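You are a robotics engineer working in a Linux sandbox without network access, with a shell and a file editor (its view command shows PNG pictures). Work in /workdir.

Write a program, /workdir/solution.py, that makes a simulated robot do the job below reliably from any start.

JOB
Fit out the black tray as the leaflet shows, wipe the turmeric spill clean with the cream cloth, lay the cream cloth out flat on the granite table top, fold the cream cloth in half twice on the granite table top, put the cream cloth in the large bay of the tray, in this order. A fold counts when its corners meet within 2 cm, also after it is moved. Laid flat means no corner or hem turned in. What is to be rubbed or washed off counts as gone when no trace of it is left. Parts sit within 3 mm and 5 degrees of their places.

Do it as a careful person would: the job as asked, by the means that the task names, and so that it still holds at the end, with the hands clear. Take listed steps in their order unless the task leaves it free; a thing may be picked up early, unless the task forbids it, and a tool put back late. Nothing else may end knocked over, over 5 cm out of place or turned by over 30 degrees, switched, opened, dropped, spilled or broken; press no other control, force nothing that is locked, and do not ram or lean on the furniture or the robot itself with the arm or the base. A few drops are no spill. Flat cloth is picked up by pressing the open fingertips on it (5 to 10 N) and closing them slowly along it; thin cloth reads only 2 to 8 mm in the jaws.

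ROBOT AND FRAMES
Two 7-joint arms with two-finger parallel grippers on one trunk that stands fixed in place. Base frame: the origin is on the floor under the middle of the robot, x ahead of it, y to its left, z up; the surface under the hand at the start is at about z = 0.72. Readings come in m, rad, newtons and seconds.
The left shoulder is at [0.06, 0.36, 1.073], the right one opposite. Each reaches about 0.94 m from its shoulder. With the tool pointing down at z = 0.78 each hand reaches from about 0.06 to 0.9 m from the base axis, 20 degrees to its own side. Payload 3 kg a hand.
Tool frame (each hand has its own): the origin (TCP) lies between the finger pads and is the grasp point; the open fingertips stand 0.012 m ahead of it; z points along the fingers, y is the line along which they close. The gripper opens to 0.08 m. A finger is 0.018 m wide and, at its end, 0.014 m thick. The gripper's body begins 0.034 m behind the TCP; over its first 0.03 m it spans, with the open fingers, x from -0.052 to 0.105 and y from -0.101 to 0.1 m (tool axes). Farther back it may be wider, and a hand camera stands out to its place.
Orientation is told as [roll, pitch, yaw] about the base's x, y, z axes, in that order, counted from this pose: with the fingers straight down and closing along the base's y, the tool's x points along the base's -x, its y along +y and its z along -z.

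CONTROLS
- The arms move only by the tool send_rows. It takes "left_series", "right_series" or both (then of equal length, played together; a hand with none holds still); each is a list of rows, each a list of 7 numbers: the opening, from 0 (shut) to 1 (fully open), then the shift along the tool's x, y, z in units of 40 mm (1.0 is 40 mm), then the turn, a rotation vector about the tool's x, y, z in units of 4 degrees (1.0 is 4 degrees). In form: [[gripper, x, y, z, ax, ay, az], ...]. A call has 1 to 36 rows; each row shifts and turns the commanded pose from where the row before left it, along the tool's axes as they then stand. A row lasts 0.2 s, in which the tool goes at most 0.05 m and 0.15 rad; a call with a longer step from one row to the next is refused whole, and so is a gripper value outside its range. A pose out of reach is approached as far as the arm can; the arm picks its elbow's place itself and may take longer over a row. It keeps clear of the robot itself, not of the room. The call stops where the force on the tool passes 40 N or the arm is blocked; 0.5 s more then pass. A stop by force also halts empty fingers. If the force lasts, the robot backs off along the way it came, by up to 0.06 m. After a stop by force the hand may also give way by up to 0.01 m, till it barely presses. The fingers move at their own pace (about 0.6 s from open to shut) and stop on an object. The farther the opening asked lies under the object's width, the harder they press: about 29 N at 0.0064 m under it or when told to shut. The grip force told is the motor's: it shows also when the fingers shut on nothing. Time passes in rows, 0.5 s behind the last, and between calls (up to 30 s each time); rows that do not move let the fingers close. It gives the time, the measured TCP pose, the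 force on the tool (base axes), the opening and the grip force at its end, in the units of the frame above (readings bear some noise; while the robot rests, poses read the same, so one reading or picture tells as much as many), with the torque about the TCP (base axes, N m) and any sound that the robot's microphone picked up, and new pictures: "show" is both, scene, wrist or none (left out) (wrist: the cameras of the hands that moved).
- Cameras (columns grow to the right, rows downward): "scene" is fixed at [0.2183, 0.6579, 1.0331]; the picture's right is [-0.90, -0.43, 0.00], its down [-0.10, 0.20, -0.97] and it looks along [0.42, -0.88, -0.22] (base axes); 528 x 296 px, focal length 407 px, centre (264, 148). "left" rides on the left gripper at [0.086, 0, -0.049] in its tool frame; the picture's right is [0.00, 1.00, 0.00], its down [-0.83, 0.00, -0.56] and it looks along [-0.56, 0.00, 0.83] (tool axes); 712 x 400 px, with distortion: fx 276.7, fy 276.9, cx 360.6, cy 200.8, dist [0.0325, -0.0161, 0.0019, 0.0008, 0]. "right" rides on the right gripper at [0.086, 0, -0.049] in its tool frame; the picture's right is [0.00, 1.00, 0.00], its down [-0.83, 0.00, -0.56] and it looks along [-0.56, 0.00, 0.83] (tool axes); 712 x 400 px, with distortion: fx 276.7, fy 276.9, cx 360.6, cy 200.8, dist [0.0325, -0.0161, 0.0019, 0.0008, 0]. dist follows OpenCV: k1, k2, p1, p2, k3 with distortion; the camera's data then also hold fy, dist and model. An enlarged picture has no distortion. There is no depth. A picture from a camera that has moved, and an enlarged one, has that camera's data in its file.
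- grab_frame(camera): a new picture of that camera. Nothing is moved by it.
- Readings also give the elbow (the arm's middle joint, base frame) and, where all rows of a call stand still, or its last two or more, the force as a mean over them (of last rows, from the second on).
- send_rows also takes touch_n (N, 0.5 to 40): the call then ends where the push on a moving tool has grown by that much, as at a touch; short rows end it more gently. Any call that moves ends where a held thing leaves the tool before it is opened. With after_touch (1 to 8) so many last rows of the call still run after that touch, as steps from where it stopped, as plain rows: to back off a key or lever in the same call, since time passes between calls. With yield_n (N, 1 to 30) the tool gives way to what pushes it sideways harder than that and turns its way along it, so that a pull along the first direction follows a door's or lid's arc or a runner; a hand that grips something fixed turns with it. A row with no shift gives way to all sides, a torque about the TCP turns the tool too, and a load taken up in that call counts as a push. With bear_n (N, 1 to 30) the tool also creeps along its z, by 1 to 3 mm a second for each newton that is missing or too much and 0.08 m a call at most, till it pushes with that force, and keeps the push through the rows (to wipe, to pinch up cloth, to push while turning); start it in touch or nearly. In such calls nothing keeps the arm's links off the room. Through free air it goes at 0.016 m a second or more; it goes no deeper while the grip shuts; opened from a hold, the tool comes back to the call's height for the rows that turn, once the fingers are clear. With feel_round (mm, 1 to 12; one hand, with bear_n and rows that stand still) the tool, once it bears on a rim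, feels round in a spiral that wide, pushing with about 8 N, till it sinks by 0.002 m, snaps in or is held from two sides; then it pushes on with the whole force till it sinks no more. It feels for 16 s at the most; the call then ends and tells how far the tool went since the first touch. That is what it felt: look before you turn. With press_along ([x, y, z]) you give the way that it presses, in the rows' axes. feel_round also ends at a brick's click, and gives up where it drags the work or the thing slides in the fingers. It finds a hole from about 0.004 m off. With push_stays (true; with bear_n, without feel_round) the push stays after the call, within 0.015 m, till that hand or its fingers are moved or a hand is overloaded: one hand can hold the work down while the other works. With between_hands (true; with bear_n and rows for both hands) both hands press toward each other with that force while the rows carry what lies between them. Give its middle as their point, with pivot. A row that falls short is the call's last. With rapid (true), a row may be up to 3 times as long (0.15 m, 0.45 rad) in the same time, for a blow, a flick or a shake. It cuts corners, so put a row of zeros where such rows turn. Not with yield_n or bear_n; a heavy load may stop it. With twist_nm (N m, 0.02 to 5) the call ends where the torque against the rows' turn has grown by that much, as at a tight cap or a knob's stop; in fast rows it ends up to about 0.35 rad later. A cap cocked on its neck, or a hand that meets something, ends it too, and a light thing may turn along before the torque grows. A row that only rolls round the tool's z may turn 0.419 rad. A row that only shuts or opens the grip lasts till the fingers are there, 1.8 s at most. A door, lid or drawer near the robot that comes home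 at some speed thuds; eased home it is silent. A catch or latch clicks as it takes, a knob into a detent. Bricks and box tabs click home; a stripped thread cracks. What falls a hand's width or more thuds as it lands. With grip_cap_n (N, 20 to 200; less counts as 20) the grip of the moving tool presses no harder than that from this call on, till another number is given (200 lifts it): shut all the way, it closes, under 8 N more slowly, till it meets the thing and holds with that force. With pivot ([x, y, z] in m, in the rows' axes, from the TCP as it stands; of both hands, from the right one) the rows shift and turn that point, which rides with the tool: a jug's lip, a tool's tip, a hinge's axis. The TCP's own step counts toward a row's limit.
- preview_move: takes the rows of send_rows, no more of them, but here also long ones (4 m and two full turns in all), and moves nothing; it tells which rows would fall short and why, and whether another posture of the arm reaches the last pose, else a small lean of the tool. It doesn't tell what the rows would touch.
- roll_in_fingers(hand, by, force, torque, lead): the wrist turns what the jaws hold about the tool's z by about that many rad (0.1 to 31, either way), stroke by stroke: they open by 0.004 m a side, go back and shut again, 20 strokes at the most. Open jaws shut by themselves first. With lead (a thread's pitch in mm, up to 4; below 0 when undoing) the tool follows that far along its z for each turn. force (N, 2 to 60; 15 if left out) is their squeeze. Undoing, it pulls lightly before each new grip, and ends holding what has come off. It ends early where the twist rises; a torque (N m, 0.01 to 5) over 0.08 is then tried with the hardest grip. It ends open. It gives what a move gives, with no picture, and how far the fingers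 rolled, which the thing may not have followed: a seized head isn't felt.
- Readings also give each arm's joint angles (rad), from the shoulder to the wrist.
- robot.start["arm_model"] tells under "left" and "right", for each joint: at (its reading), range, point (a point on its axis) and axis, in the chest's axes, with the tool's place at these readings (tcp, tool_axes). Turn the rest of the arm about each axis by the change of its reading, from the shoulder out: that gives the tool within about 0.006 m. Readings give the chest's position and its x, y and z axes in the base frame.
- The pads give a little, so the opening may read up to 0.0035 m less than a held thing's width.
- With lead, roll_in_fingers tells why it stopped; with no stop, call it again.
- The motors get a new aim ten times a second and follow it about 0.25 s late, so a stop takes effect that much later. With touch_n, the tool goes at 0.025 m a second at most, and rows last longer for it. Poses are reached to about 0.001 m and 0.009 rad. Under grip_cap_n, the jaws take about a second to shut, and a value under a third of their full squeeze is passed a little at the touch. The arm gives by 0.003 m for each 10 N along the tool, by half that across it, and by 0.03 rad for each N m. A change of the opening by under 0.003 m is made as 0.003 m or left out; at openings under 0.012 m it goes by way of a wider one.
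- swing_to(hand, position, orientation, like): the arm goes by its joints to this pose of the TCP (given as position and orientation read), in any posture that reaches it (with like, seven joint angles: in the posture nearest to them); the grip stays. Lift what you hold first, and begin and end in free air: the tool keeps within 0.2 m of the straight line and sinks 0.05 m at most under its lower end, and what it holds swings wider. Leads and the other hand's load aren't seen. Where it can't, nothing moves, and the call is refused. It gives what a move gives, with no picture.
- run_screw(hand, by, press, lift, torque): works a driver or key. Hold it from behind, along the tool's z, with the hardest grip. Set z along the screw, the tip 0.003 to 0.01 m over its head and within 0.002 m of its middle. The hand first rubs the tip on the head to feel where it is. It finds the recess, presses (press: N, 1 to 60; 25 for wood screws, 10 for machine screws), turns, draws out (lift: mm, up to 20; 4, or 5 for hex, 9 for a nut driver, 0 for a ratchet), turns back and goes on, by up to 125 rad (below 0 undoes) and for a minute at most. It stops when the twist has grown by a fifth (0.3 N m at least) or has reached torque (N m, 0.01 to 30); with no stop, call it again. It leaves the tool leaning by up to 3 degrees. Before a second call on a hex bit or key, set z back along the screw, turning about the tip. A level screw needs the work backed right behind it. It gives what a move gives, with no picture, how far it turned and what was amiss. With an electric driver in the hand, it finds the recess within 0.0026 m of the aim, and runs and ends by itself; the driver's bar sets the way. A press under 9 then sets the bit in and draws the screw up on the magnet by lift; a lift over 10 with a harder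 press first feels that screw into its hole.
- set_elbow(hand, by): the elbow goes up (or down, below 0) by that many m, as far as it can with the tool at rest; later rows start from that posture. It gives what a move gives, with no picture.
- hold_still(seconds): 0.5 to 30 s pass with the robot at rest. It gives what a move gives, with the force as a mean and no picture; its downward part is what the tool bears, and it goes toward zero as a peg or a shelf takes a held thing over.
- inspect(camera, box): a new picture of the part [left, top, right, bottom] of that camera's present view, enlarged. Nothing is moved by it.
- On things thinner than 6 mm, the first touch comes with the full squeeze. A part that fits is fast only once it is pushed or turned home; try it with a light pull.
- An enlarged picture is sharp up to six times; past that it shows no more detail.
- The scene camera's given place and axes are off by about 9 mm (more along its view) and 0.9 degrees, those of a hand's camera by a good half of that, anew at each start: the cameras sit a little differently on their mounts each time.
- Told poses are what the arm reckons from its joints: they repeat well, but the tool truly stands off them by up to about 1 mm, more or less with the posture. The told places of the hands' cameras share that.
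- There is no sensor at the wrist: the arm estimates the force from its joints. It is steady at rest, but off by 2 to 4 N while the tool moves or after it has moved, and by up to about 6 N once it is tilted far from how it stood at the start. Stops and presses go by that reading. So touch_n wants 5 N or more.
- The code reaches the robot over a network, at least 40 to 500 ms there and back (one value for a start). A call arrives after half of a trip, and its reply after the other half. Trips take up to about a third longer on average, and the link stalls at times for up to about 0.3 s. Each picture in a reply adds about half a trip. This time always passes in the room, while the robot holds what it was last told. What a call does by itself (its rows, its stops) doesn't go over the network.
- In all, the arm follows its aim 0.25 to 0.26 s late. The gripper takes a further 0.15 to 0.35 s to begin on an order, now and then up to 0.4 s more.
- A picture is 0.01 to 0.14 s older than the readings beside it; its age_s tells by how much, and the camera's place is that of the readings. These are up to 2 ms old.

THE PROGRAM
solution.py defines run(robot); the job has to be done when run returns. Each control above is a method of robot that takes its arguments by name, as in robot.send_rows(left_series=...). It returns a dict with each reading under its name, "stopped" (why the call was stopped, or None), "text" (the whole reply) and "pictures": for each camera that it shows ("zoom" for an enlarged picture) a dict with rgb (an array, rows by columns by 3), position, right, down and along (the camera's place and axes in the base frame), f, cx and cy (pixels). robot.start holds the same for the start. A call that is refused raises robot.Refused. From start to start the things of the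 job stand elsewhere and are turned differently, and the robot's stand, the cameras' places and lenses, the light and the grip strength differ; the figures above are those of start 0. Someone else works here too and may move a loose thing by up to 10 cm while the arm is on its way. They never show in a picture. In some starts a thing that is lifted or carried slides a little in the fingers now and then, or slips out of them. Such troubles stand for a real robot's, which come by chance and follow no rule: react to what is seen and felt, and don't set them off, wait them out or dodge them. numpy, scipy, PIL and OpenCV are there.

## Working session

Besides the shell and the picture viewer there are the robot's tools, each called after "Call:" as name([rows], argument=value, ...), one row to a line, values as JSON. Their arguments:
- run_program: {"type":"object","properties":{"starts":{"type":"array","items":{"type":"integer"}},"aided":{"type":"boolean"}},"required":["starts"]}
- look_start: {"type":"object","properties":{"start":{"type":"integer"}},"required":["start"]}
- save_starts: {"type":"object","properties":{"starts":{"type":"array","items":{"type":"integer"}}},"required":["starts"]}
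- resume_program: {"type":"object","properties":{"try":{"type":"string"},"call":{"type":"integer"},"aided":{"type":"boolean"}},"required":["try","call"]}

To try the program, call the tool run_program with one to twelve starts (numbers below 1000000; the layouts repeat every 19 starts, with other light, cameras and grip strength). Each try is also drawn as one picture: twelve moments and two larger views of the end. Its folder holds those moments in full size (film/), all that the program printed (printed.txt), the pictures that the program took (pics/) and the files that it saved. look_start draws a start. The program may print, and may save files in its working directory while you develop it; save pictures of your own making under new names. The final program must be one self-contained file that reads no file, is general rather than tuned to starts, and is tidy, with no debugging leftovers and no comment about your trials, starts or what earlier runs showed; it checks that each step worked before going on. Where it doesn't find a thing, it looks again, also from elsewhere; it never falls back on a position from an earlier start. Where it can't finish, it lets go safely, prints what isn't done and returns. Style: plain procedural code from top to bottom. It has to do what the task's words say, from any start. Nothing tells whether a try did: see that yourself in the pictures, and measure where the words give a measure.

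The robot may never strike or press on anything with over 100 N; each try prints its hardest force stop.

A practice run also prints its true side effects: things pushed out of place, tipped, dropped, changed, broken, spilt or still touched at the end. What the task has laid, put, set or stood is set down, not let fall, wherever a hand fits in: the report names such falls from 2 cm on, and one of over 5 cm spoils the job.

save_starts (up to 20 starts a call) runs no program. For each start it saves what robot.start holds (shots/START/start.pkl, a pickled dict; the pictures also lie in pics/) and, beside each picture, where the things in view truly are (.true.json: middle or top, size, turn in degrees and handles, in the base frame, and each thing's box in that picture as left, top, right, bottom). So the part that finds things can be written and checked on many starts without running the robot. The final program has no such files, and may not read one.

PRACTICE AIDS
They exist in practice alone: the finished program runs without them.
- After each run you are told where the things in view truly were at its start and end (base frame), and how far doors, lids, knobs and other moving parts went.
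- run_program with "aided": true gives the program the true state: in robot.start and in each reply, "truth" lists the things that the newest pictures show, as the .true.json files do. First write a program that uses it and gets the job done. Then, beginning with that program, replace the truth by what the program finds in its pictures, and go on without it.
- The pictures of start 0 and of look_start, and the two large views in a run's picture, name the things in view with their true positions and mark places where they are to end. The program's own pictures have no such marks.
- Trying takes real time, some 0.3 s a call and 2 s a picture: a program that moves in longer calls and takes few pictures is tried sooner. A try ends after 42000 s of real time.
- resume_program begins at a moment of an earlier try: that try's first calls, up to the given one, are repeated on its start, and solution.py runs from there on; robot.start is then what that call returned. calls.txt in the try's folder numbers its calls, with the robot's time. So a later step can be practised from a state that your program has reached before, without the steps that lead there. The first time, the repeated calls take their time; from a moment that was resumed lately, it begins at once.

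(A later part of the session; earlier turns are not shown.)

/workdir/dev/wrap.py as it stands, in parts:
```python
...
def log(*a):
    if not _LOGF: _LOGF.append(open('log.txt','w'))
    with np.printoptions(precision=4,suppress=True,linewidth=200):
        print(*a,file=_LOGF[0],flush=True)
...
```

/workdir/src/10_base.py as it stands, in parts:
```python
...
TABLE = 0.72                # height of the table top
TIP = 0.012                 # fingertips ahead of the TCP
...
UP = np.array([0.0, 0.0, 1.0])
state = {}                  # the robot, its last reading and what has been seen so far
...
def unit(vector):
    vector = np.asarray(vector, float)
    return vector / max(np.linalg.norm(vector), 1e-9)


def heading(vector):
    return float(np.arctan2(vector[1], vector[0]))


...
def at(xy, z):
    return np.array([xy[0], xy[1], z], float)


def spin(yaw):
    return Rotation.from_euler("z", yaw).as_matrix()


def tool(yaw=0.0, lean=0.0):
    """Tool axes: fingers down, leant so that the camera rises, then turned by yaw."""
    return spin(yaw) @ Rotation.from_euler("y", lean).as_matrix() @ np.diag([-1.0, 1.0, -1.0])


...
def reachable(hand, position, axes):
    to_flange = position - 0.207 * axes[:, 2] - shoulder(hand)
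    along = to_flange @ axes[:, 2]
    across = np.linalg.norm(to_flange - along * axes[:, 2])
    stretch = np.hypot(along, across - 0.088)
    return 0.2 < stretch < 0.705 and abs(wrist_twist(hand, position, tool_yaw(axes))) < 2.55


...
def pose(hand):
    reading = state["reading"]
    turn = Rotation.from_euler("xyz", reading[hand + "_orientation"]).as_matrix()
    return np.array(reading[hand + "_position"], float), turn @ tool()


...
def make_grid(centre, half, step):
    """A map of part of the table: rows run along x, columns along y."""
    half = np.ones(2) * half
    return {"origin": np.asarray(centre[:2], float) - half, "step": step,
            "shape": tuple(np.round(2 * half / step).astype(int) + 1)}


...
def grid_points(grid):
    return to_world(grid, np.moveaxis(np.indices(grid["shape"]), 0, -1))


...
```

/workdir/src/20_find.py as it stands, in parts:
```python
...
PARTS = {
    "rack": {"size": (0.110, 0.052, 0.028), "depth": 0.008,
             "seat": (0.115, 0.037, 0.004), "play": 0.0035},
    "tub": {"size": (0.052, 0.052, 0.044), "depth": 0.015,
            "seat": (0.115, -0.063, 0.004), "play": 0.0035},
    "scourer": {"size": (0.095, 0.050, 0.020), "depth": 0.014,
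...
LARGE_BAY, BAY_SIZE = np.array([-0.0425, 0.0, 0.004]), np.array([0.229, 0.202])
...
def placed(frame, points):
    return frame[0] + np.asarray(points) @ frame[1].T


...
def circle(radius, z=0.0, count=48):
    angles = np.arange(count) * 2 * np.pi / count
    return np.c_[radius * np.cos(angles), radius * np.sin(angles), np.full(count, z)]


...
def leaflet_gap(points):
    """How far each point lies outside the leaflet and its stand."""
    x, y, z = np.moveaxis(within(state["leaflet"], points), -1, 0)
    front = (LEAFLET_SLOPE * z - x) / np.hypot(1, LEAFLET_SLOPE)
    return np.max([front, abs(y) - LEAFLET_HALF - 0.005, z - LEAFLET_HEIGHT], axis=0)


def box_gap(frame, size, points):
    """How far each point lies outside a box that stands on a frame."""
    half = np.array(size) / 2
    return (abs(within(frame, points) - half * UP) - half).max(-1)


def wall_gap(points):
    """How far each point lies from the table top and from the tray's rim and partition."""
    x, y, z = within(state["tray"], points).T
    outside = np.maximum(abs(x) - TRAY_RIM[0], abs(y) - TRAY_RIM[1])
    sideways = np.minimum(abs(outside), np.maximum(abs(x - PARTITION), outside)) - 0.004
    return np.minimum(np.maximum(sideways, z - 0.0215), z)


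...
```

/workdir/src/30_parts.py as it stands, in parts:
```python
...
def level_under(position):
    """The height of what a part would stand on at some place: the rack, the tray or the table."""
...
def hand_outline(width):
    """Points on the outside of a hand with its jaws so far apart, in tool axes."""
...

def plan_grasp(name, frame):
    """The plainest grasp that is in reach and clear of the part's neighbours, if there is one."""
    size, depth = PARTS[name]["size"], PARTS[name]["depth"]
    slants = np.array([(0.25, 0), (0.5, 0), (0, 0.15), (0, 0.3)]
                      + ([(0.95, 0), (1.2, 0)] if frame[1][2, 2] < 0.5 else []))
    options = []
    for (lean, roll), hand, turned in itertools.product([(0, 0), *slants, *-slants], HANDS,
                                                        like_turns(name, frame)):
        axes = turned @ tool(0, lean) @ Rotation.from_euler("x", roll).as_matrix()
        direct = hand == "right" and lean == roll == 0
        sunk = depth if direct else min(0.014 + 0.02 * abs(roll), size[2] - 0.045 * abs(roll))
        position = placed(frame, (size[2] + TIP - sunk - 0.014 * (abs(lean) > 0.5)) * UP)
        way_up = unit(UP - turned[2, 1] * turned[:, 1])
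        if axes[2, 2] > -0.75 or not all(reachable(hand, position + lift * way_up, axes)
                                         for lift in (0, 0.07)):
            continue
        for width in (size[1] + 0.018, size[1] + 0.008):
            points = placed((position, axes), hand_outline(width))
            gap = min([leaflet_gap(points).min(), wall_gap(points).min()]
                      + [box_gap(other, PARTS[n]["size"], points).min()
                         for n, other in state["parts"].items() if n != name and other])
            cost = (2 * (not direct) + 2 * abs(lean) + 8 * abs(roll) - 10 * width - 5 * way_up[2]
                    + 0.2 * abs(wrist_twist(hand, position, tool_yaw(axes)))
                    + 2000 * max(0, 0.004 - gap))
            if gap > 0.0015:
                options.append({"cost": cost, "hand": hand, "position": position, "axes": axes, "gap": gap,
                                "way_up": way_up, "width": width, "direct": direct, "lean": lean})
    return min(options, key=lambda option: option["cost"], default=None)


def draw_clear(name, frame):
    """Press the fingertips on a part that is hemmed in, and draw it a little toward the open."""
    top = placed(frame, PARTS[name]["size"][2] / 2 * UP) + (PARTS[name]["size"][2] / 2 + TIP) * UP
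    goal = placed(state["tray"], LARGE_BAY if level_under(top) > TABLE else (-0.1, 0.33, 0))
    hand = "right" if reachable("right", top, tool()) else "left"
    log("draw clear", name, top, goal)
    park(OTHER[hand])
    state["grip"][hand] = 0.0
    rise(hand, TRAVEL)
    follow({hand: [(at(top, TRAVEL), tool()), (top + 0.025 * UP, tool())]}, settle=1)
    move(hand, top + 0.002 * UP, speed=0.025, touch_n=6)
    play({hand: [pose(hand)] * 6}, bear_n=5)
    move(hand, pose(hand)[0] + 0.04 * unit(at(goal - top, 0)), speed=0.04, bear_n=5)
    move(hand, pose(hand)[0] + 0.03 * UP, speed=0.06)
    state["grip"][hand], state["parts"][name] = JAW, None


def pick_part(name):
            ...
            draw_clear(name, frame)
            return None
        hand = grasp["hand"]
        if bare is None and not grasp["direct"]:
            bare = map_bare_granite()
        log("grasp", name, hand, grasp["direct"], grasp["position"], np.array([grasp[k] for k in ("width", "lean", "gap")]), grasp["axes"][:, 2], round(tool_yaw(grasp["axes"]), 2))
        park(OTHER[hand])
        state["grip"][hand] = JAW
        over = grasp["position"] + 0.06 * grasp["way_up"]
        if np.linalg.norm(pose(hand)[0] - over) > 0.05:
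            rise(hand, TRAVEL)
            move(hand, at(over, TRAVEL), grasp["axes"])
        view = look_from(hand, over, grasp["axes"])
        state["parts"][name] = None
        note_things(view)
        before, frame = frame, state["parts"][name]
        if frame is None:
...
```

```bash
cd /workdir; cut -c1-220 runs/087_start418/log.txt | sed -n 1,200p
```

```text
  #1 2.4 send_ {'show': 'wrist'} L [0.6, 0.2002, 0.9998] [-0.003, 0.452, 0.0] F[-3.3, -1.8, 0.9] w0.0799 R [0.6001, -0.1994, 0.9998] [0.003, 0.452, 0.0] F[0.0, 1.0, 0.0] w0.0799 
  #2 6.4 send_ {'show': 'wrist'} L [0.5801, 0.3602, 0.9007] [0.007, 0.005, -1.498] F[-0.9, -2.3, -0.4] w0.0799 R [0.5803, -0.3608, 0.9006] [0.0, 0.006, 1.503] F[0.3, 0.2, 0.3] w0.0799 
  #3 9.4 send_ {'show': 'wrist'} L [0.4194, 0.1904, 0.9014] [0.0, -0.007, -2.702] F[-1.4, -2.7, -1.6] w0.0799 R [0.4199, -0.1898, 0.9005] [-0.005, -0.004, 2.698] F[0.3, -1.2, -0.8] w0.0799 
  #4 13.8 send_ {'show': 'wrist'} L [0.3593, 0.3593, 0.8998] [0.0, -0.003, -0.497] F[0.1, -1.3, -1.6] w0.0799 R [0.361, -0.3599, 0.9] [-0.005, -0.002, 0.499] F[0.4, 0.1, -0.7] w0.0799 
  #5 16.2 send_ {'show': 'wrist'} L [0.4608, 0.1997, 1.039] [0.005, -0.148, -0.004] F[-1.9, -1.4, -0.8] w0.0799 R [0.4596, -0.1999, 1.04] [-0.002, -0.145, 0.002] F[-0.6, -0.6, 0.4] w0.0799 
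mount [-0.004  -0.003   0.0019  0.011  -0.0025  0.0029] [72.125  76.2402 77.8047]
mount [ 0.0015  0.0067  0.      0.0044 -0.0059  0.0056] [81.1094 84.2812 85.6562]
leaflet [ 0.8423 -0.128   0.72  ]
  part tub [ 0.6733 -0.0436  0.752 ] -0.0 0.92 0.0
  part tub [ 0.7039 -0.0678  0.724 ] -0.0 0.57 0.0
  part tub [ 0.7083 -0.0713  0.72  ] -0.0 0.55 0.0
  part scourer [ 0.5777 -0.2463  0.752 ] 86.4 1.05 0.4
  part scourer [ 0.5982 -0.2833  0.724 ] 87.6 0.46 0.4
  part scourer [ 0.6011 -0.2888  0.72  ] 87.7 0.44 0.4
  part rack [ 0.7106 -0.2309  0.752 ] 84.1 5.27 0.0
  part rack [ 0.7411 -0.2693  0.724 ] 79.0 1.25 0.0
  part rack [ 0.7455 -0.2749  0.72  ] 79.1 1.09 0.0
  part tub [ 0.6747 -0.0819  0.752 ] 0.0 0.75 0.0
  part tub [ 0.704  -0.0704  0.724 ] 0.0 0.55 0.0
  part tub [ 0.7082 -0.0688  0.72  ] 0.0 0.53 0.0
  part scourer [ 0.5825 -0.279   0.752 ] 89.6 3.35 0.0
  part scourer [ 0.5991 -0.2861  0.724 ] 88.7 0.53 0.0
  part scourer [ 0.6016 -0.2871  0.72  ] 88.7 0.55 0.0
  part rack [ 0.7115 -0.2648  0.752 ] 79.5 2.82 0.0
  part rack [ 0.7404 -0.271   0.724 ] 79.4 1.06 0.0
  part rack [ 0.7446 -0.2719  0.72  ] 79.4 1.06 0.0
STAGE begun 5 16.2
TRUTH begun [[0.594, 0.227, 0.725], [0.382, 0.143, 0.724], [0.515, 0.233, 0.722], [0.785, 0.244, 0.721]] 0.57 0.749
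  #6 23.8 send_  L [0.3791, 0.4398, 0.989] [-0.002, -0.002, 0.005] F[-0.4, -1.6, -0.4] w0.0799 
  #7 27.2 send_  R [0.7822, -0.4756, 0.8406] [0.004, -0.003, -0.002] F[-1.2, 0.8, -0.2] w0.0799 
  #8 grab_frame right ([[0.594, 0.227, 0.725], [0.382, 0.143, 0.724], [0.515, 0.233, 0.722], [0.785, 0.244, 0.721]], 0.57) SPILL
rim [ 0.6463 -0.4855  0.72  ] 0.42 [60. 36.] 97
tray [[ 0.647  -0.4854]
 [ 0.6471 -0.4847]
 [ 0.647  -0.485 ]] -0.02197468972373252
  part rack [ 0.7427 -0.2732  0.724 ] 80.1 0.58 0.53
grasp rack right True [ 0.7446 -0.2719  0.752 ] [0.07  0.    0.011] [-0.  0. -1.] 1.39
  #9 28.4 send_  R [0.7823, -0.4756, 0.8803] [0.004, -0.003, -0.002] F[-0.1, -0.6, -0.5] w0.0799 
  #10 31.4 send_  R [0.7441, -0.2712, 0.8792] [0.0, 0.0, 1.388] F[0.3, -1.5, -0.5] w0.0799 
  #11 32.6 send_  R [0.7446, -0.2717, 0.8129] [0.0, 0.0, 1.388] F[-1.3, 0.3, 0.0] w0.0799 
  #12 grab_frame right ([[0.594, 0.227, 0.725], [0.382, 0.143, 0.724], [0.515, 0.233, 0.722], [0.785, 0.244, 0.721]], 0.57) SPILL
  part tub [ 0.7166 -0.1499  0.752 ] 0.0 0.42 0.81
  part tub [ 0.7076 -0.0782  0.724 ] -0.0 0.14 0.81
  part tub [ 0.7065 -0.0672  0.72  ] -0.0 0.16 0.81
  part scourer [ 0.6213 -0.3116  0.752 ] 82.2 8.44 0.42
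  part scourer [ 0.6047 -0.2902  0.724 ] 87.0 0.66 0.42
  part scourer [ 0.6013 -0.2878  0.72  ] 87.4 0.45 0.42
  part rack [ 0.7433 -0.2748  0.752 ] 79.8 13.01 0.0
  part rack [ 0.7432 -0.2723  0.724 ] 79.7 1.39 0.0
  part rack [ 0.7433 -0.2716  0.72  ] 79.7 0.44 0.0
  #13 34.7 send_  R [0.7434, -0.2721, 0.7798] [0.0, 0.0, 1.388] F[-1.1, -0.5, -1.1] w0.07 
  #14 36.4 send_ {'touch_n': 10} R [0.7436, -0.2717, 0.751] [0.0, 0.0, 1.388] F[-0.1, -0.8, 1.9] w0.07 
  #15 38.3 send_ {'grip_cap_n': 25} R [0.7436, -0.2717, 0.751] [0.0, 0.0, 1.388] F[-0.2, -1.0, 1.4] w0.0512 
  #16 39.4 hold_ {'seconds': 0.5} 
  #17 40.6 send_  R [0.7431, -0.2718, 0.7951] [0.002, 0.0, 1.388] F[0.5, -0.7, -0.3] w0.0512 
  #18 42.8 send_  R [0.6575, -0.3603, 0.7947] [-0.004, 0.002, 1.478] F[-0.2, -0.6, 0.5] w0.0799 
  #19 46.1 send_  R [0.6575, -0.3601, 0.7947] [-0.004, 0.002, 1.478] F[-0.2, -0.6, 0.6] w0.0 
  #20 grab_frame right ([[0.594, 0.227, 0.725], [0.382, 0.143, 0.724], [0.515, 0.233, 0.722], [0.785, 0.244, 0.721]], 0.57) SPILL
DROP rack [0.0099 0.1251 0.075 ] [0.0099 0.1721 0.014 ] -103.0 0
  #21 grab_frame right ([[0.594, 0.227, 0.725], [0.382, 0.143, 0.724], [0.515, 0.233, 0.722], [0.785, 0.244, 0.721]], 0.57) SPILL
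  #22 48.9 send_  R [0.6575, -0.3601, 0.7947] [-0.004, 0.002, 1.478] F[-0.2, -0.7, 0.5] w0.0795 
  #23 50.1 send_  R [0.6575, -0.3603, 0.8253] [-0.004, 0.002, 1.477] F[1.3, -0.1, -0.9] w0.0795 
  #24 50.9 send_  R [0.6574, -0.3601, 0.849] [-0.004, 0.002, 1.477] F[-1.1, 0.5, -0.2] w0.0795 
  #25 52.4 send_  R [0.6581, -0.36, 0.851] [-0.005, 0.201, 1.604] F[0.0, -0.9, -0.6] w0.0795 
  #26 grab_frame right ([[0.594, 0.227, 0.725], [0.382, 0.143, 0.724], [0.515, 0.233, 0.722], [0.785, 0.244, 0.721]], 0.57) SPILL
  part scourer [ 0.6106 -0.3023  0.752 ] 93.9 9.89 0.0
  part scourer [ 0.6021 -0.2894  0.724 ] 87.5 2.34 0.0
  part scourer [ 0.6005 -0.2865  0.72  ] 86.5 1.58 0.0
  part rack [ 0.6599 -0.3219  0.752 ] 82.0 10.92 0.0
  part rack [ 0.6588 -0.3145  0.724 ] 77.0 1.13 0.0
  part rack [ 0.6586 -0.3125  0.72  ] 76.8 0.76 0.0
draw clear rack [ 0.6586 -0.3125  0.76  ] [ 0.5472 -0.155   0.72  ]
  #27 54.2 send_  R [0.6575, -0.3599, 0.8795] [0.002, 0.201, 1.606] F[0.1, -0.1, 0.0] w0.0403 
  #28 58.2 send_  R [0.6591, -0.3123, 0.785] [0.002, -0.002, -0.003] F[0.2, -0.5, 0.2] w0.0 
  #29 60.0 send_ {'touch_n': 6} R [0.6586, -0.3124, 0.7619] [0.002, -0.002, -0.003] F[1.1, -1.0, 0.1] w0.0 
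  #30 61.9 send_ {'bear_n': 5} R [0.6586, -0.3127, 0.76] [0.002, -0.002, -0.003] F[-1.2, -1.9, 5.1] w0.0 
  #31 63.5 send_ {'bear_n': 5} R [0.6365, -0.2801, 0.7601] [0.002, -0.004, -0.005] F[0.0, -1.2, 3.6] w0.0 
  #32 64.8 send_  R [0.6359, -0.2804, 0.7878] [0.002, -0.002, -0.005] F[-0.9, -0.4, -0.7] w0.0 
  #33 66.3 send_  R [0.6353, -0.2796, 0.85] [0.0, -0.004, -0.001] F[-0.6, -0.1, 0.3] w0.0799 
  #34 69.8 send_  R [0.637, -0.2807, 0.8496] [0.004, 0.195, 1.602] F[-0.4, -0.5, 0.0] w0.0799 
  #35 grab_frame right ([[0.594, 0.227, 0.725], [0.382, 0.143, 0.724], [0.515, 0.233, 0.722], [0.785, 0.244, 0.721]], 0.57) SPILL
  part scourer [ 0.5923 -0.2822  0.752 ] 87.4 9.94 0.0
  part scourer [ 0.5837 -0.2796  0.724 ] 79.4 1.73 0.0
  part scourer [ 0.5825 -0.2786  0.72  ] 78.4 1.1 0.0
  part rack [ 0.6365 -0.2818  0.752 ] 79.5 10.83 0.0
  part rack [ 0.6364 -0.2816  0.724 ] 77.4 0.88 0.0
  part rack [ 0.6362 -0.2805  0.72  ] 77.3 0.64 0.0
draw clear rack [ 0.6362 -0.2805  0.76  ] [ 0.5472 -0.155   0.72  ]
  #36 71.6 send_  R [0.6367, -0.281, 0.8803] [0.004, 0.195, 1.6] F[-0.5, -2.1, -0.4] w0.0548 
  #37 75.9 send_  R [0.6364, -0.2811, 0.7852] [-0.002, -0.002, -0.002] F[-0.3, -0.2, -0.8] w0.0 
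  #38 77.5 send_ {'touch_n': 6} R [0.6366, -0.2804, 0.7622] [-0.002, -0.002, -0.002] F[-0.9, 0.3, 0.6] w0.0 
  #39 79.3 send_ {'bear_n': 5} R [0.6371, -0.2807, 0.7601] [-0.002, -0.002, -0.002] F[-1.7, -1.0, 5.5] w0.0 
  #40 81.2 send_ {'bear_n': 5} R [0.6144, -0.2481, 0.7601] [-0.002, -0.004, -0.002] F[1.3, -2.2, 3.3] w0.0 
  #41 82.4 send_  R [0.6128, -0.2482, 0.7883] [-0.002, -0.002, -0.002] F[0.3, 0.1, -0.1] w0.0 
  #42 84.0 send_  R [0.6134, -0.248, 0.8497] [-0.003, 0.0, -0.002] F[0.5, -0.5, -0.3] w0.0799 
  #43 87.4 send_  R [0.613, -0.2482, 0.8501] [-0.004, 0.202, 1.602] F[-0.3, -0.4, -0.4] w0.0799 
  #44 grab_frame right ([[0.594, 0.227, 0.725], [0.382, 0.143, 0.724], [0.515, 0.233, 0.722], [0.785, 0.244, 0.721]], 0.57) SPILL
  part tub [ 0.6906 -0.1177  0.752 ] -0.0 0.16 0.83
  part tub [ 0.7043 -0.0761  0.724 ] -0.0 0.05 0.83
  part tub [ 0.7063 -0.0702  0.72  ] -0.0 0.04 0.83
  part scourer [ 0.5691 -0.2687  0.752 ] 80.4 9.86 0.0
  part scourer [ 0.5571 -0.2693  0.724 ] 78.8 1.52 0.0
  part scourer [ 0.5555 -0.2688  0.72  ] 79.2 1.13 0.0
  part rack [ 0.6135 -0.2493  0.752 ] 79.2 10.67 0.0
  part rack [ 0.6134 -0.2488  0.724 ] 77.8 0.76 0.0
  part rack [ 0.6132 -0.2477  0.72  ] 77.7 0.53 0.0
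draw clear rack [ 0.6132 -0.2477  0.76  ] [ 0.5472 -0.155   0.72  ]
  #45 89.2 send_  R [0.613, -0.2481, 0.8797] [0.0, 0.201, 1.602] F[-0.7, -0.5, -0.9] w0.0446 
  #46 93.3 send_  R [0.6136, -0.2482, 0.7846] [0.0, 0.0, 0.002] F[-0.3, -0.9, 1.0] w0.0 
  #47 94.9 send_ {'touch_n': 6} R [0.6134, -0.2474, 0.7621] [0.0, 0.0, 0.002] F[0.2, -0.9, 1.3] w0.0 
  #48 96.8 send_ {'bear_n': 5} R [0.6134, -0.2474, 0.7601] [0.0, 0.0, 0.002] F[-1.5, 0.5, 6.4] w0.0 
  #49 98.6 send_ {'bear_n': 5} R [0.5903, -0.2155, 0.76] [0.0, -0.002, 0.002] F[0.6, -2.6, 4.5] w0.0 
  #50 99.8 send_  R [0.589, -0.2148, 0.7877] [0.0, 0.0, 0.002] F[-0.8, -0.8, -0.4] w0.0 
  #51 101.4 send_  R [0.589, -0.215, 0.8508] [-0.002, 0.0, 0.002] F[0.9, 0.3, -0.4] w0.0799 
  #52 104.8 send_  R [0.5889, -0.2151, 0.8497] [0.002, 0.201, 1.597] F[1.0, 0.6, -0.6] w0.0799 
  #53 grab_frame right ([[0.594, 0.227, 0.725], [0.382, 0.143, 0.724], [0.515, 0.233, 0.722], [0.785, 0.244, 0.721]], 0.57) SPILL
  part scourer [ 0.5413 -0.2537  0.752 ] 81.5 10.29 0.0
  part scourer [ 0.5295 -0.2579  0.724 ] 78.7 1.6 0.0
  part scourer [ 0.5277 -0.258   0.72  ] 79.1 1.14 0.0
  part rack [ 0.5899 -0.217   0.752 ] 79.2 10.61 0.0
  part rack [ 0.5904 -0.2166  0.724 ] 77.7 0.74 0.0
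  part rack [ 0.5903 -0.2154  0.72  ] 77.6 0.56 0.0
  #54 106.2 send_  R [0.5892, -0.2151, 0.88] [0.0, 0.201, 1.595] F[-1.1, 0.7, -0.4] w0.0799 
  #55 109.7 send_  R [0.3593, -0.0008, 1.0403] [0.0, 0.098, 0.004] F[-0.9, 0.0, -0.7] w0.0799 
  #56 grab_frame right ([[0.594, 0.227, 0.725], [0.382, 0.143, 0.724], [0.515, 0.233, 0.722], [0.785, 0.244, 0.721]], 0.57) SPILL
grasp rack right False [ 0.5903 -0.2154  0.746 ] [ 0.07   -0.5     0.0048] [ 0.1027  0.4683 -0.8776] 1.35
  #57 113.4 send_  R [0.5898, -0.2146, 0.8788] [0.006, -0.501, 1.358] F[-0.7, -0.3, 0.9] w0.0799 
  #58 114.6 send_  R [0.5902, -0.2164, 0.806] [-0.002, -0.504, 1.347] F[-0.5, 0.8, 0.0] w0.0799 
  #59 grab_frame right ([[0.594, 0.227, 0.725], [0.382, 0.143, 0.724], [0.515, 0.233, 0.722], [0.785, 0.244, 0.721]], 0.57) SPILL
  part tub [ 0.6989 -0.08    0.724 ] -0.0 2.17 0.0
  part tub [ 0.7087 -0.0631  0.72  ] -0.0 1.51 0.0
  part scourer [ 0.5131 -0.244   0.72  ] -174.7 11.18 0.58
  part rack [ 0.5886 -0.2232  0.752 ] 77.0 15.74 0.4
  part rack [ 0.59   -0.2151  0.724 ] 77.6 1.49 0.4
  part rack [ 0.59  -0.215  0.72 ] 77.7 0.19 0.4
  fallen rack None 2.0
  #60 116.2 send_  R [0.5902, -0.2168, 0.8501] [-0.004, -0.503, 1.347] F[0.1, 0.8, -1.1] w0.0799 
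  #61 118.5 send_  R [0.5903, -0.2157, 0.8505] [0.002, 0.203, 1.602] F[-0.4, -0.9, 0.0] w0.0799 
  #62 grab_frame right ([[0.594, 0.227, 0.725], [0.382, 0.143, 0.724], [0.515, 0.233, 0.722], [0.785, 0.244, 0.721]], 0.57) SPILL
  part scourer [ 0.5414 -0.2537  0.752 ] 82.1 10.32 0.0
  part scourer [ 0.5293 -0.2577  0.724 ] 78.7 1.55 0.0
  part scourer [ 0.5276 -0.2578  0.72  ] 79.0 1.02 0.0
  part rack [ 0.5903 -0.2172  0.752 ] 79.5 10.63 0.0
  part rack [ 0.5905 -0.2169  0.724 ] 77.6 0.78 0.0
  part rack [ 0.5904 -0.2157  0.72  ] 77.5 0.6 0.0
  #63 119.7 send_  R [0.5908, -0.2163, 0.8793] [0.002, 0.201, 1.602] F[0.0, 0.3, -1.7] w0.0799 
  #64 123.2 send_  R [0.3591, 0.0007, 1.0395] [-0.002, 0.098, -0.002] F[-0.4, -0.6, 0.4] w0.0799 
  #65 grab_frame right ([[0.594, 0.227, 0.725], [0.382, 0.143, 0.724], [0.515, 0.233, 0.722], [0.785, 0.244, 0.721]], 0.57) SPILL
grasp rack right False [ 0.5904 -0.2157  0.746 ] [ 0.07   -0.5     0.0046] [ 0.1039  0.468  -0.8776] 1.35
  #66 126.9 send_  R [0.5914, -0.215, 0.8809] [-0.002, -0.506, 1.358] F[-0.7, 0.3, 0.1] w0.0799 
  #67 128.1 send_  R [0.5895, -0.2166, 0.8051] [0.003, -0.494, 1.347] F[-0.4, -0.3, 0.7] w0.0799 
  #68 grab_frame right ([[0.594, 0.227, 0.725], [0.382, 0.143, 0.724], [0.515, 0.233, 0.722], [0.785, 0.244, 0.721]], 0.57) SPILL
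  part tub [ 0.699 -0.079  0.724] 0.0 2.88 0.0
  part tub [ 0.7091 -0.0616  0.72  ] -0.0 2.06 0.0
  part scourer [ 0.5129 -0.2417  0.72  ] -176.7 13.32 0.57
  part rack [ 0.5888 -0.2238  0.752 ] 74.2 15.88 0.4
  part rack [ 0.5903 -0.2151  0.724 ] 77.3 1.49 0.4
  part rack [ 0.5902 -0.215   0.72  ] 77.6 0.19 0.4
  fallen rack None 2.0
  #69 129.7 send_  R [0.5896, -0.2157, 0.8501] [0.003, -0.494, 1.347] F[0.8, 0.4, -0.2] w0.0799 
  #70 132.0 send_  R [0.5903, -0.2167, 0.8499] [-0.004, 0.202, 1.601] F[-0.2, 0.3, 0.7] w0.0799 
  #71 grab_frame right ([[0.594, 0.227, 0.725], [0.382, 0.143, 0.724], [0.515, 0.233, 0.722], [0.785, 0.244, 0.721]], 0.57) SPILL
  part scourer [ 0.5413 -0.2536  0.752 ] 82.4 10.34 0.0
  part scourer [ 0.5294 -0.2575  0.724 ] 78.8 1.52 0.0
  part scourer [ 0.5276 -0.2576  0.72  ] 79.1 0.94 0.0
  part rack [ 0.5901 -0.2173  0.752 ] 80.0 10.63 0.0
  part rack [ 0.5905 -0.2168  0.724 ] 77.6 0.8 0.0
  part rack [ 0.5904 -0.2156  0.72  ] 77.5 0.65 0.0
  #72 133.2 send_  R [0.59, -0.217, 0.8801] [-0.004, 0.202, 1.601] F[-0.6, -1.3, -1.2] w0.0799 
  #73 136.7 send_  R [0.3605, -0.0002, 1.0415] [0.0, 0.103, 0.002] F[-0.1, 0.3, 0.1] w0.0799 
  #74 grab_frame right ([[0.594, 0.227, 0.725], [0.382, 0.143, 0.724], [0.515, 0.233, 0.722], [0.785, 0.244, 0.721]], 0.57) SPILL
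grasp rack right False [ 0.5904 -0.2156  0.746 ] [ 0.07   -0.5     0.0045] [ 0.1039  0.468  -0.8776] 1.35
  #75 140.4 send_  R [0.5907, -0.2165, 0.8794] [0.004, -0.504, 1.351] F[-0.7, 0.0, 0.2] w0.0799 
  #76 141.7 send_  R [0.5898, -0.2155, 0.8056] [-0.005, -0.499, 1.354] F[-0.3, 0.3, 0.7] w0.0799 
  #77 grab_frame right ([[0.594, 0.227, 0.725], [0.382, 0.143, 0.724], [0.515, 0.233, 0.722], [0.785, 0.244, 0.721]], 0.57) SPILL
  part tub [ 0.6991 -0.0786  0.724 ] 0.0 2.19 0.0
  part tub [ 0.7088 -0.0618  0.72  ] -0.0 1.48 0.0
  part scourer [ 0.5128 -0.2419  0.72  ] -176.0 8.57 0.6
  part rack [ 0.5901 -0.223   0.752 ] 76.4 15.71 0.39
  part rack [ 0.5901 -0.215   0.724 ] 77.4 1.33 0.39
  part rack [ 0.59   -0.2148  0.72  ] 77.5 0.21 0.39
  fallen rack None 2.0
  #78 143.3 send_  R [0.5899, -0.2161, 0.8507] [-0.005, -0.497, 1.352] F[-0.1, 0.2, 0.4] w0.0799 
  #79 145.6 send_  R [0.5899, -0.2148, 0.8502] [0.0, 0.197, 1.597] F[-1.8, 0.1, 1.0] w0.0799 
  #80 grab_frame right ([[0.594, 0.227, 0.725], [0.382, 0.143, 0.724], [0.515, 0.233, 0.722], [0.785, 0.244, 0.721]], 0.57) SPILL
  part scourer [ 0.5414 -0.2536  0.752 ] 81.9 10.48 0.0
  part scourer [ 0.5293 -0.2576  0.724 ] 78.7 1.61 0.0
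  part scourer [ 0.5275 -0.2578  0.72  ] 79.0 0.96 0.0
  part rack [ 0.5902 -0.2172  0.752 ] 79.1 10.63 0.0
  part rack [ 0.5904 -0.2168  0.724 ] 77.6 0.75 0.0
  part rack [ 0.5904 -0.2156  0.72  ] 77.5 0.55 0.0
  #81 146.9 send_  R [0.5903, -0.215, 0.8793] [-0.002, 0.195, 1.597] F[-0.6, 0.7, -1.2] w0.0799 
  #82 150.3 send_  R [0.3598, -0.0004, 1.0411] [0.0, 0.101, 0.0] F[0.6, -0.5, -0.9] w0.0799 
  #83 grab_frame right ([[0.594, 0.227, 0.725], [0.382, 0.143, 0.724], [0.515, 0.233, 0.722], [0.785, 0.244, 0.721]], 0.57) SPILL
grasp rack right False [ 0.5904 -0.2156  0.746 ] [ 0.07   -0.5     0.0046] [ 0.1036  0.4681 -0.8776] 1.35
  #84 154.1 send_  R [0.5909, -0.2155, 0.8796] [0.002, -0.496, 1.354] F[-1.0, 0.9, -1.1] w0.0799 
  #85 155.3 send_  R [0.59, -0.2155, 0.8059] [0.0, -0.504, 1.351] F[-0.4, 1.8, -0.5] w0.0799 
  #86 grab_frame right ([[0.594, 0.227, 0.725], [0.382, 0.143, 0.724], [0.515, 0.233, 0.722], [0.785, 0.244, 0.721]], 0.57) SPILL
  part tub [ 0.6988 -0.0817  0.724 ] -0.0 2.63 0.0
  part tub [ 0.7089 -0.0648  0.72  ] -0.0 1.77 0.0
```

View /workdir/runs/087_start418/film.png

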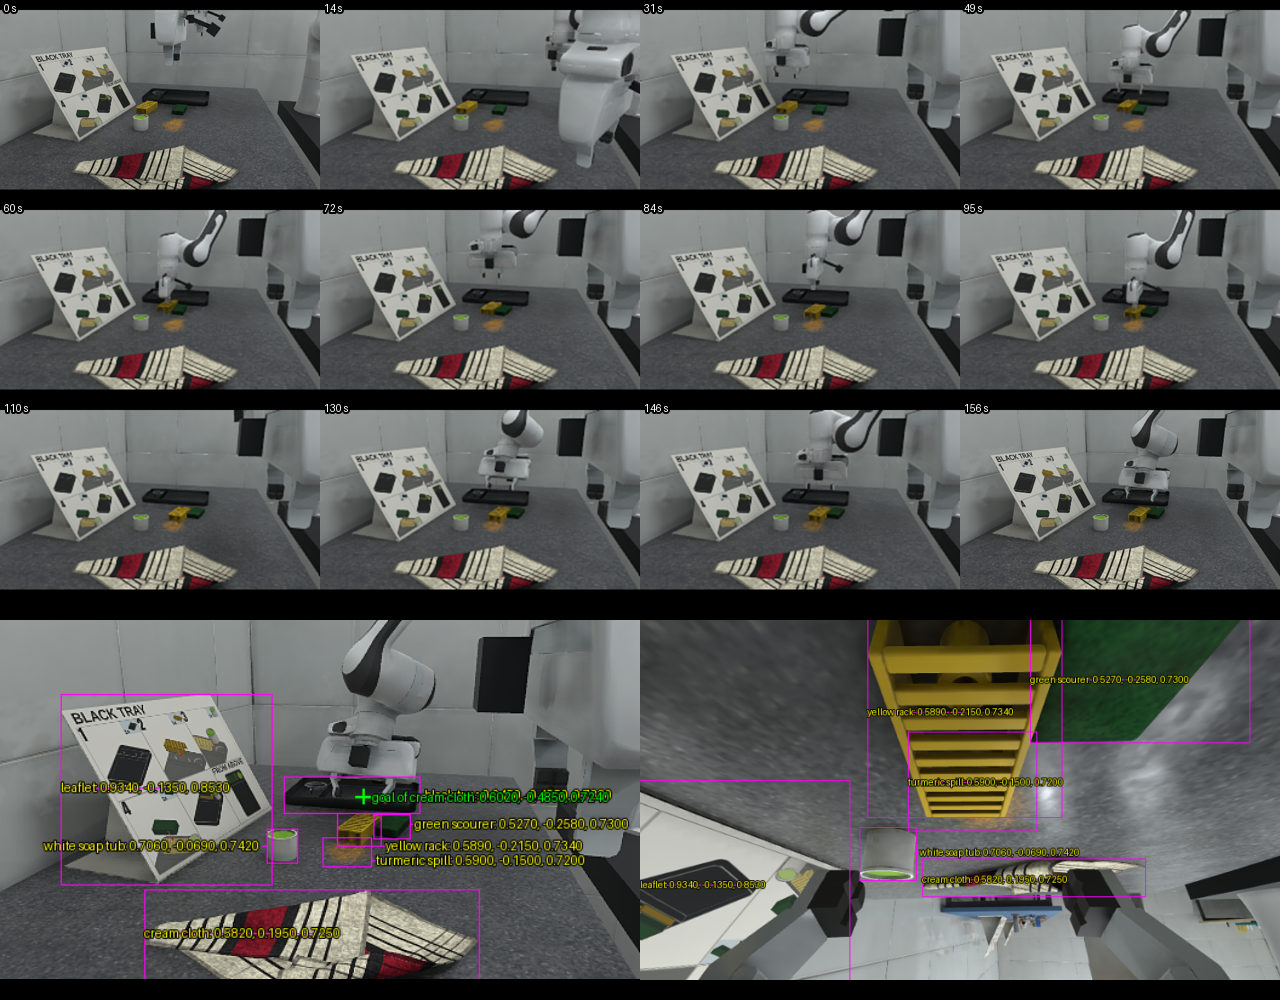

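```bash
cd /workdir; cat dev/sub.py; cat > /tmp/e1.py <<'EOF'
import sys; sys.path.insert(0,'dev')
from sub import *
f='src/30_parts.py'
s=open(f).read()
def rep(a,b):
    global s
    assert s.count(a)==1,(a,s.count(a))
    s=s.replace(a,b)
rep('''def plan_grasp(name, frame):''','''def gap_round(name, points):
    """How far each point lies from all that stands round a part."""
    return np.min([leaflet_gap(points), wall_gap(points)]
                  + [box_gap(frame, PARTS[other]["size"], points)
                     for other, frame in state["parts"].items() if other != name and frame], axis=0)


def plan_grasp(name, frame):''')
rep('''        if axes[2, 2] > -0.75 or not all(reachable(hand, position + lift * way_up, axes)
                                         for lift in (0, 0.07)):''','''        if axes[2, 2] > -0.75 or not all(reachable(hand, position + lift, axes)
                                         for lift in (0, 0.07 * way_up, -0.06 * axes[:, 2])):''')
rep('''            points = placed((position, axes), hand_outline(width))
            gap = min([leaflet_gap(points).min(), wall_gap(points).min()]
                      + [box_gap(other, PARTS[n]["size"], points).min()
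                         for n, other in state["parts"].items() if n != name and other])
''','''            gap = gap_round(name, placed((position, axes), hand_outline(width))).min()
''')
rep('''    top = placed(frame, PARTS[name]["size"][2] / 2 * UP) + (PARTS[name]["size"][2] / 2 + TIP) * UP
    goal = placed(state["tray"], LARGE_BAY if level_under(top) > TABLE else (-0.1, 0.33, 0))
    hand = "right" if reachable("right", top, tool()) else "left"
    log("draw clear", name, top, goal)
''','''    half = np.array(PARTS[name]["size"]) / 2
    top = placed(frame, half * UP) + (half[2] + TIP) * UP
    area = grid_points(make_grid((0, 0), half[:2] + 0.025, 0.004)).reshape(-1, 2)
    area = placed((at(top, TABLE + 0.015), spin(heading(frame[1][:, 0]))), np.insert(area, 2, 0, axis=1))
    step = min(circle(0.04, count=16), key=lambda way: np.mean(gap_round(name, area + way) < 0)
               + 0.1 * np.linalg.norm((top + way)[:2] - (0.55, -0.15)))
    hand = "right" if reachable("right", top, tool()) else "left"
    log("draw clear", name, top, step)
''')
rep('''pose(hand)[0] + 0.04 * unit(at(goal - top, 0)), speed''','''pose(hand)[0] + step, speed''')
rep('''over = grasp["position"] + 0.06 * grasp["way_up"]''','''over = grasp["position"] - 0.06 * grasp["axes"][:, 2]''')
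open(f,'w').write(s)
EOF
python3 /tmp/e1.py; dev/build.sh dev/drop.py; python3 dev/undef.py; grep -E "DROP|RESULT|grasp|draw clear|fallen|seated" runs/087_start421/log.txt | cut -c1-200
```

```text
def sub(path,old,new):
    s=open(path).read()
    assert s.count(old)==1,(path,s.count(old),old[:60])
    open(path,'w').write(s.replace(old,new))
def redef(path,name,new):
    "replace a top-level function"
    import re
    s=open(path).read()
    m=re.search(r'^def %s\(.*?(?=^\S(?<!\)))'%name,s+'\nX',re.S|re.M)
    a=m.start(); m2=re.compile(r'\n\n\n(?=\S)|\n*\Z').search(s,a); 
    end=m2.start()
    new=new.strip('\n')
    s=s[:a]+new+s[end:] if new else s[:a]+s[m2.end():]
    open(path,'w').write(s.rstrip('\n')+'\n')
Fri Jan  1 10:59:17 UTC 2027
unused set()
grasp rack right True [ 0.6591 -0.1905  0.752 ] [0.07 0.   0.02] [-0. -0. -1.] -4.69
DROP rack [0.0142 0.0363 0.0762] [-0.011   0.0375  0.018 ] -89.0 0
grasp rack right True [ 0.6843 -0.3483  0.756 ] [0.07  0.    0.024] [-0.  0. -1.] -4.69
seated rack [-0.0002  0.0008 -0.    ] -0.18891749795510226
RESULT rack ok 76.2
grasp tub right True [ 0.5862 -0.0816  0.761 ] [0.07  0.    0.029] [ 0.  0. -1.] 1.31
DROP tub [-0.1109  0.135   0.0846] [-0.0959  0.1453  0.022 ] 149.0 0
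grasp tub right True [ 0.6003 -0.2408  0.761 ] [0.07   0.     0.0075] [-0.  0. -1.] 1.05
seated tub [-0.0004  0.      0.    ] 0.0
RESULT tub ok 128.8
grasp scourer right True [ 0.7316 -0.041   0.738 ] [0.068 0.    0.006] [ 0.  0. -1.] -0.07
DROP scourer [0.0105 0.1142 0.0627] [0.0053 0.1538 0.01  ] 26.0 0
grasp scourer right True [ 0.7017 -0.2316  0.738 ] [0.058  0.     0.0033] [ 0. -0. -1.] 0.43
seated scourer [-0.0002  0.001  -0.    ] 0.827060827784675
RESULT scourer ok 183.9
```

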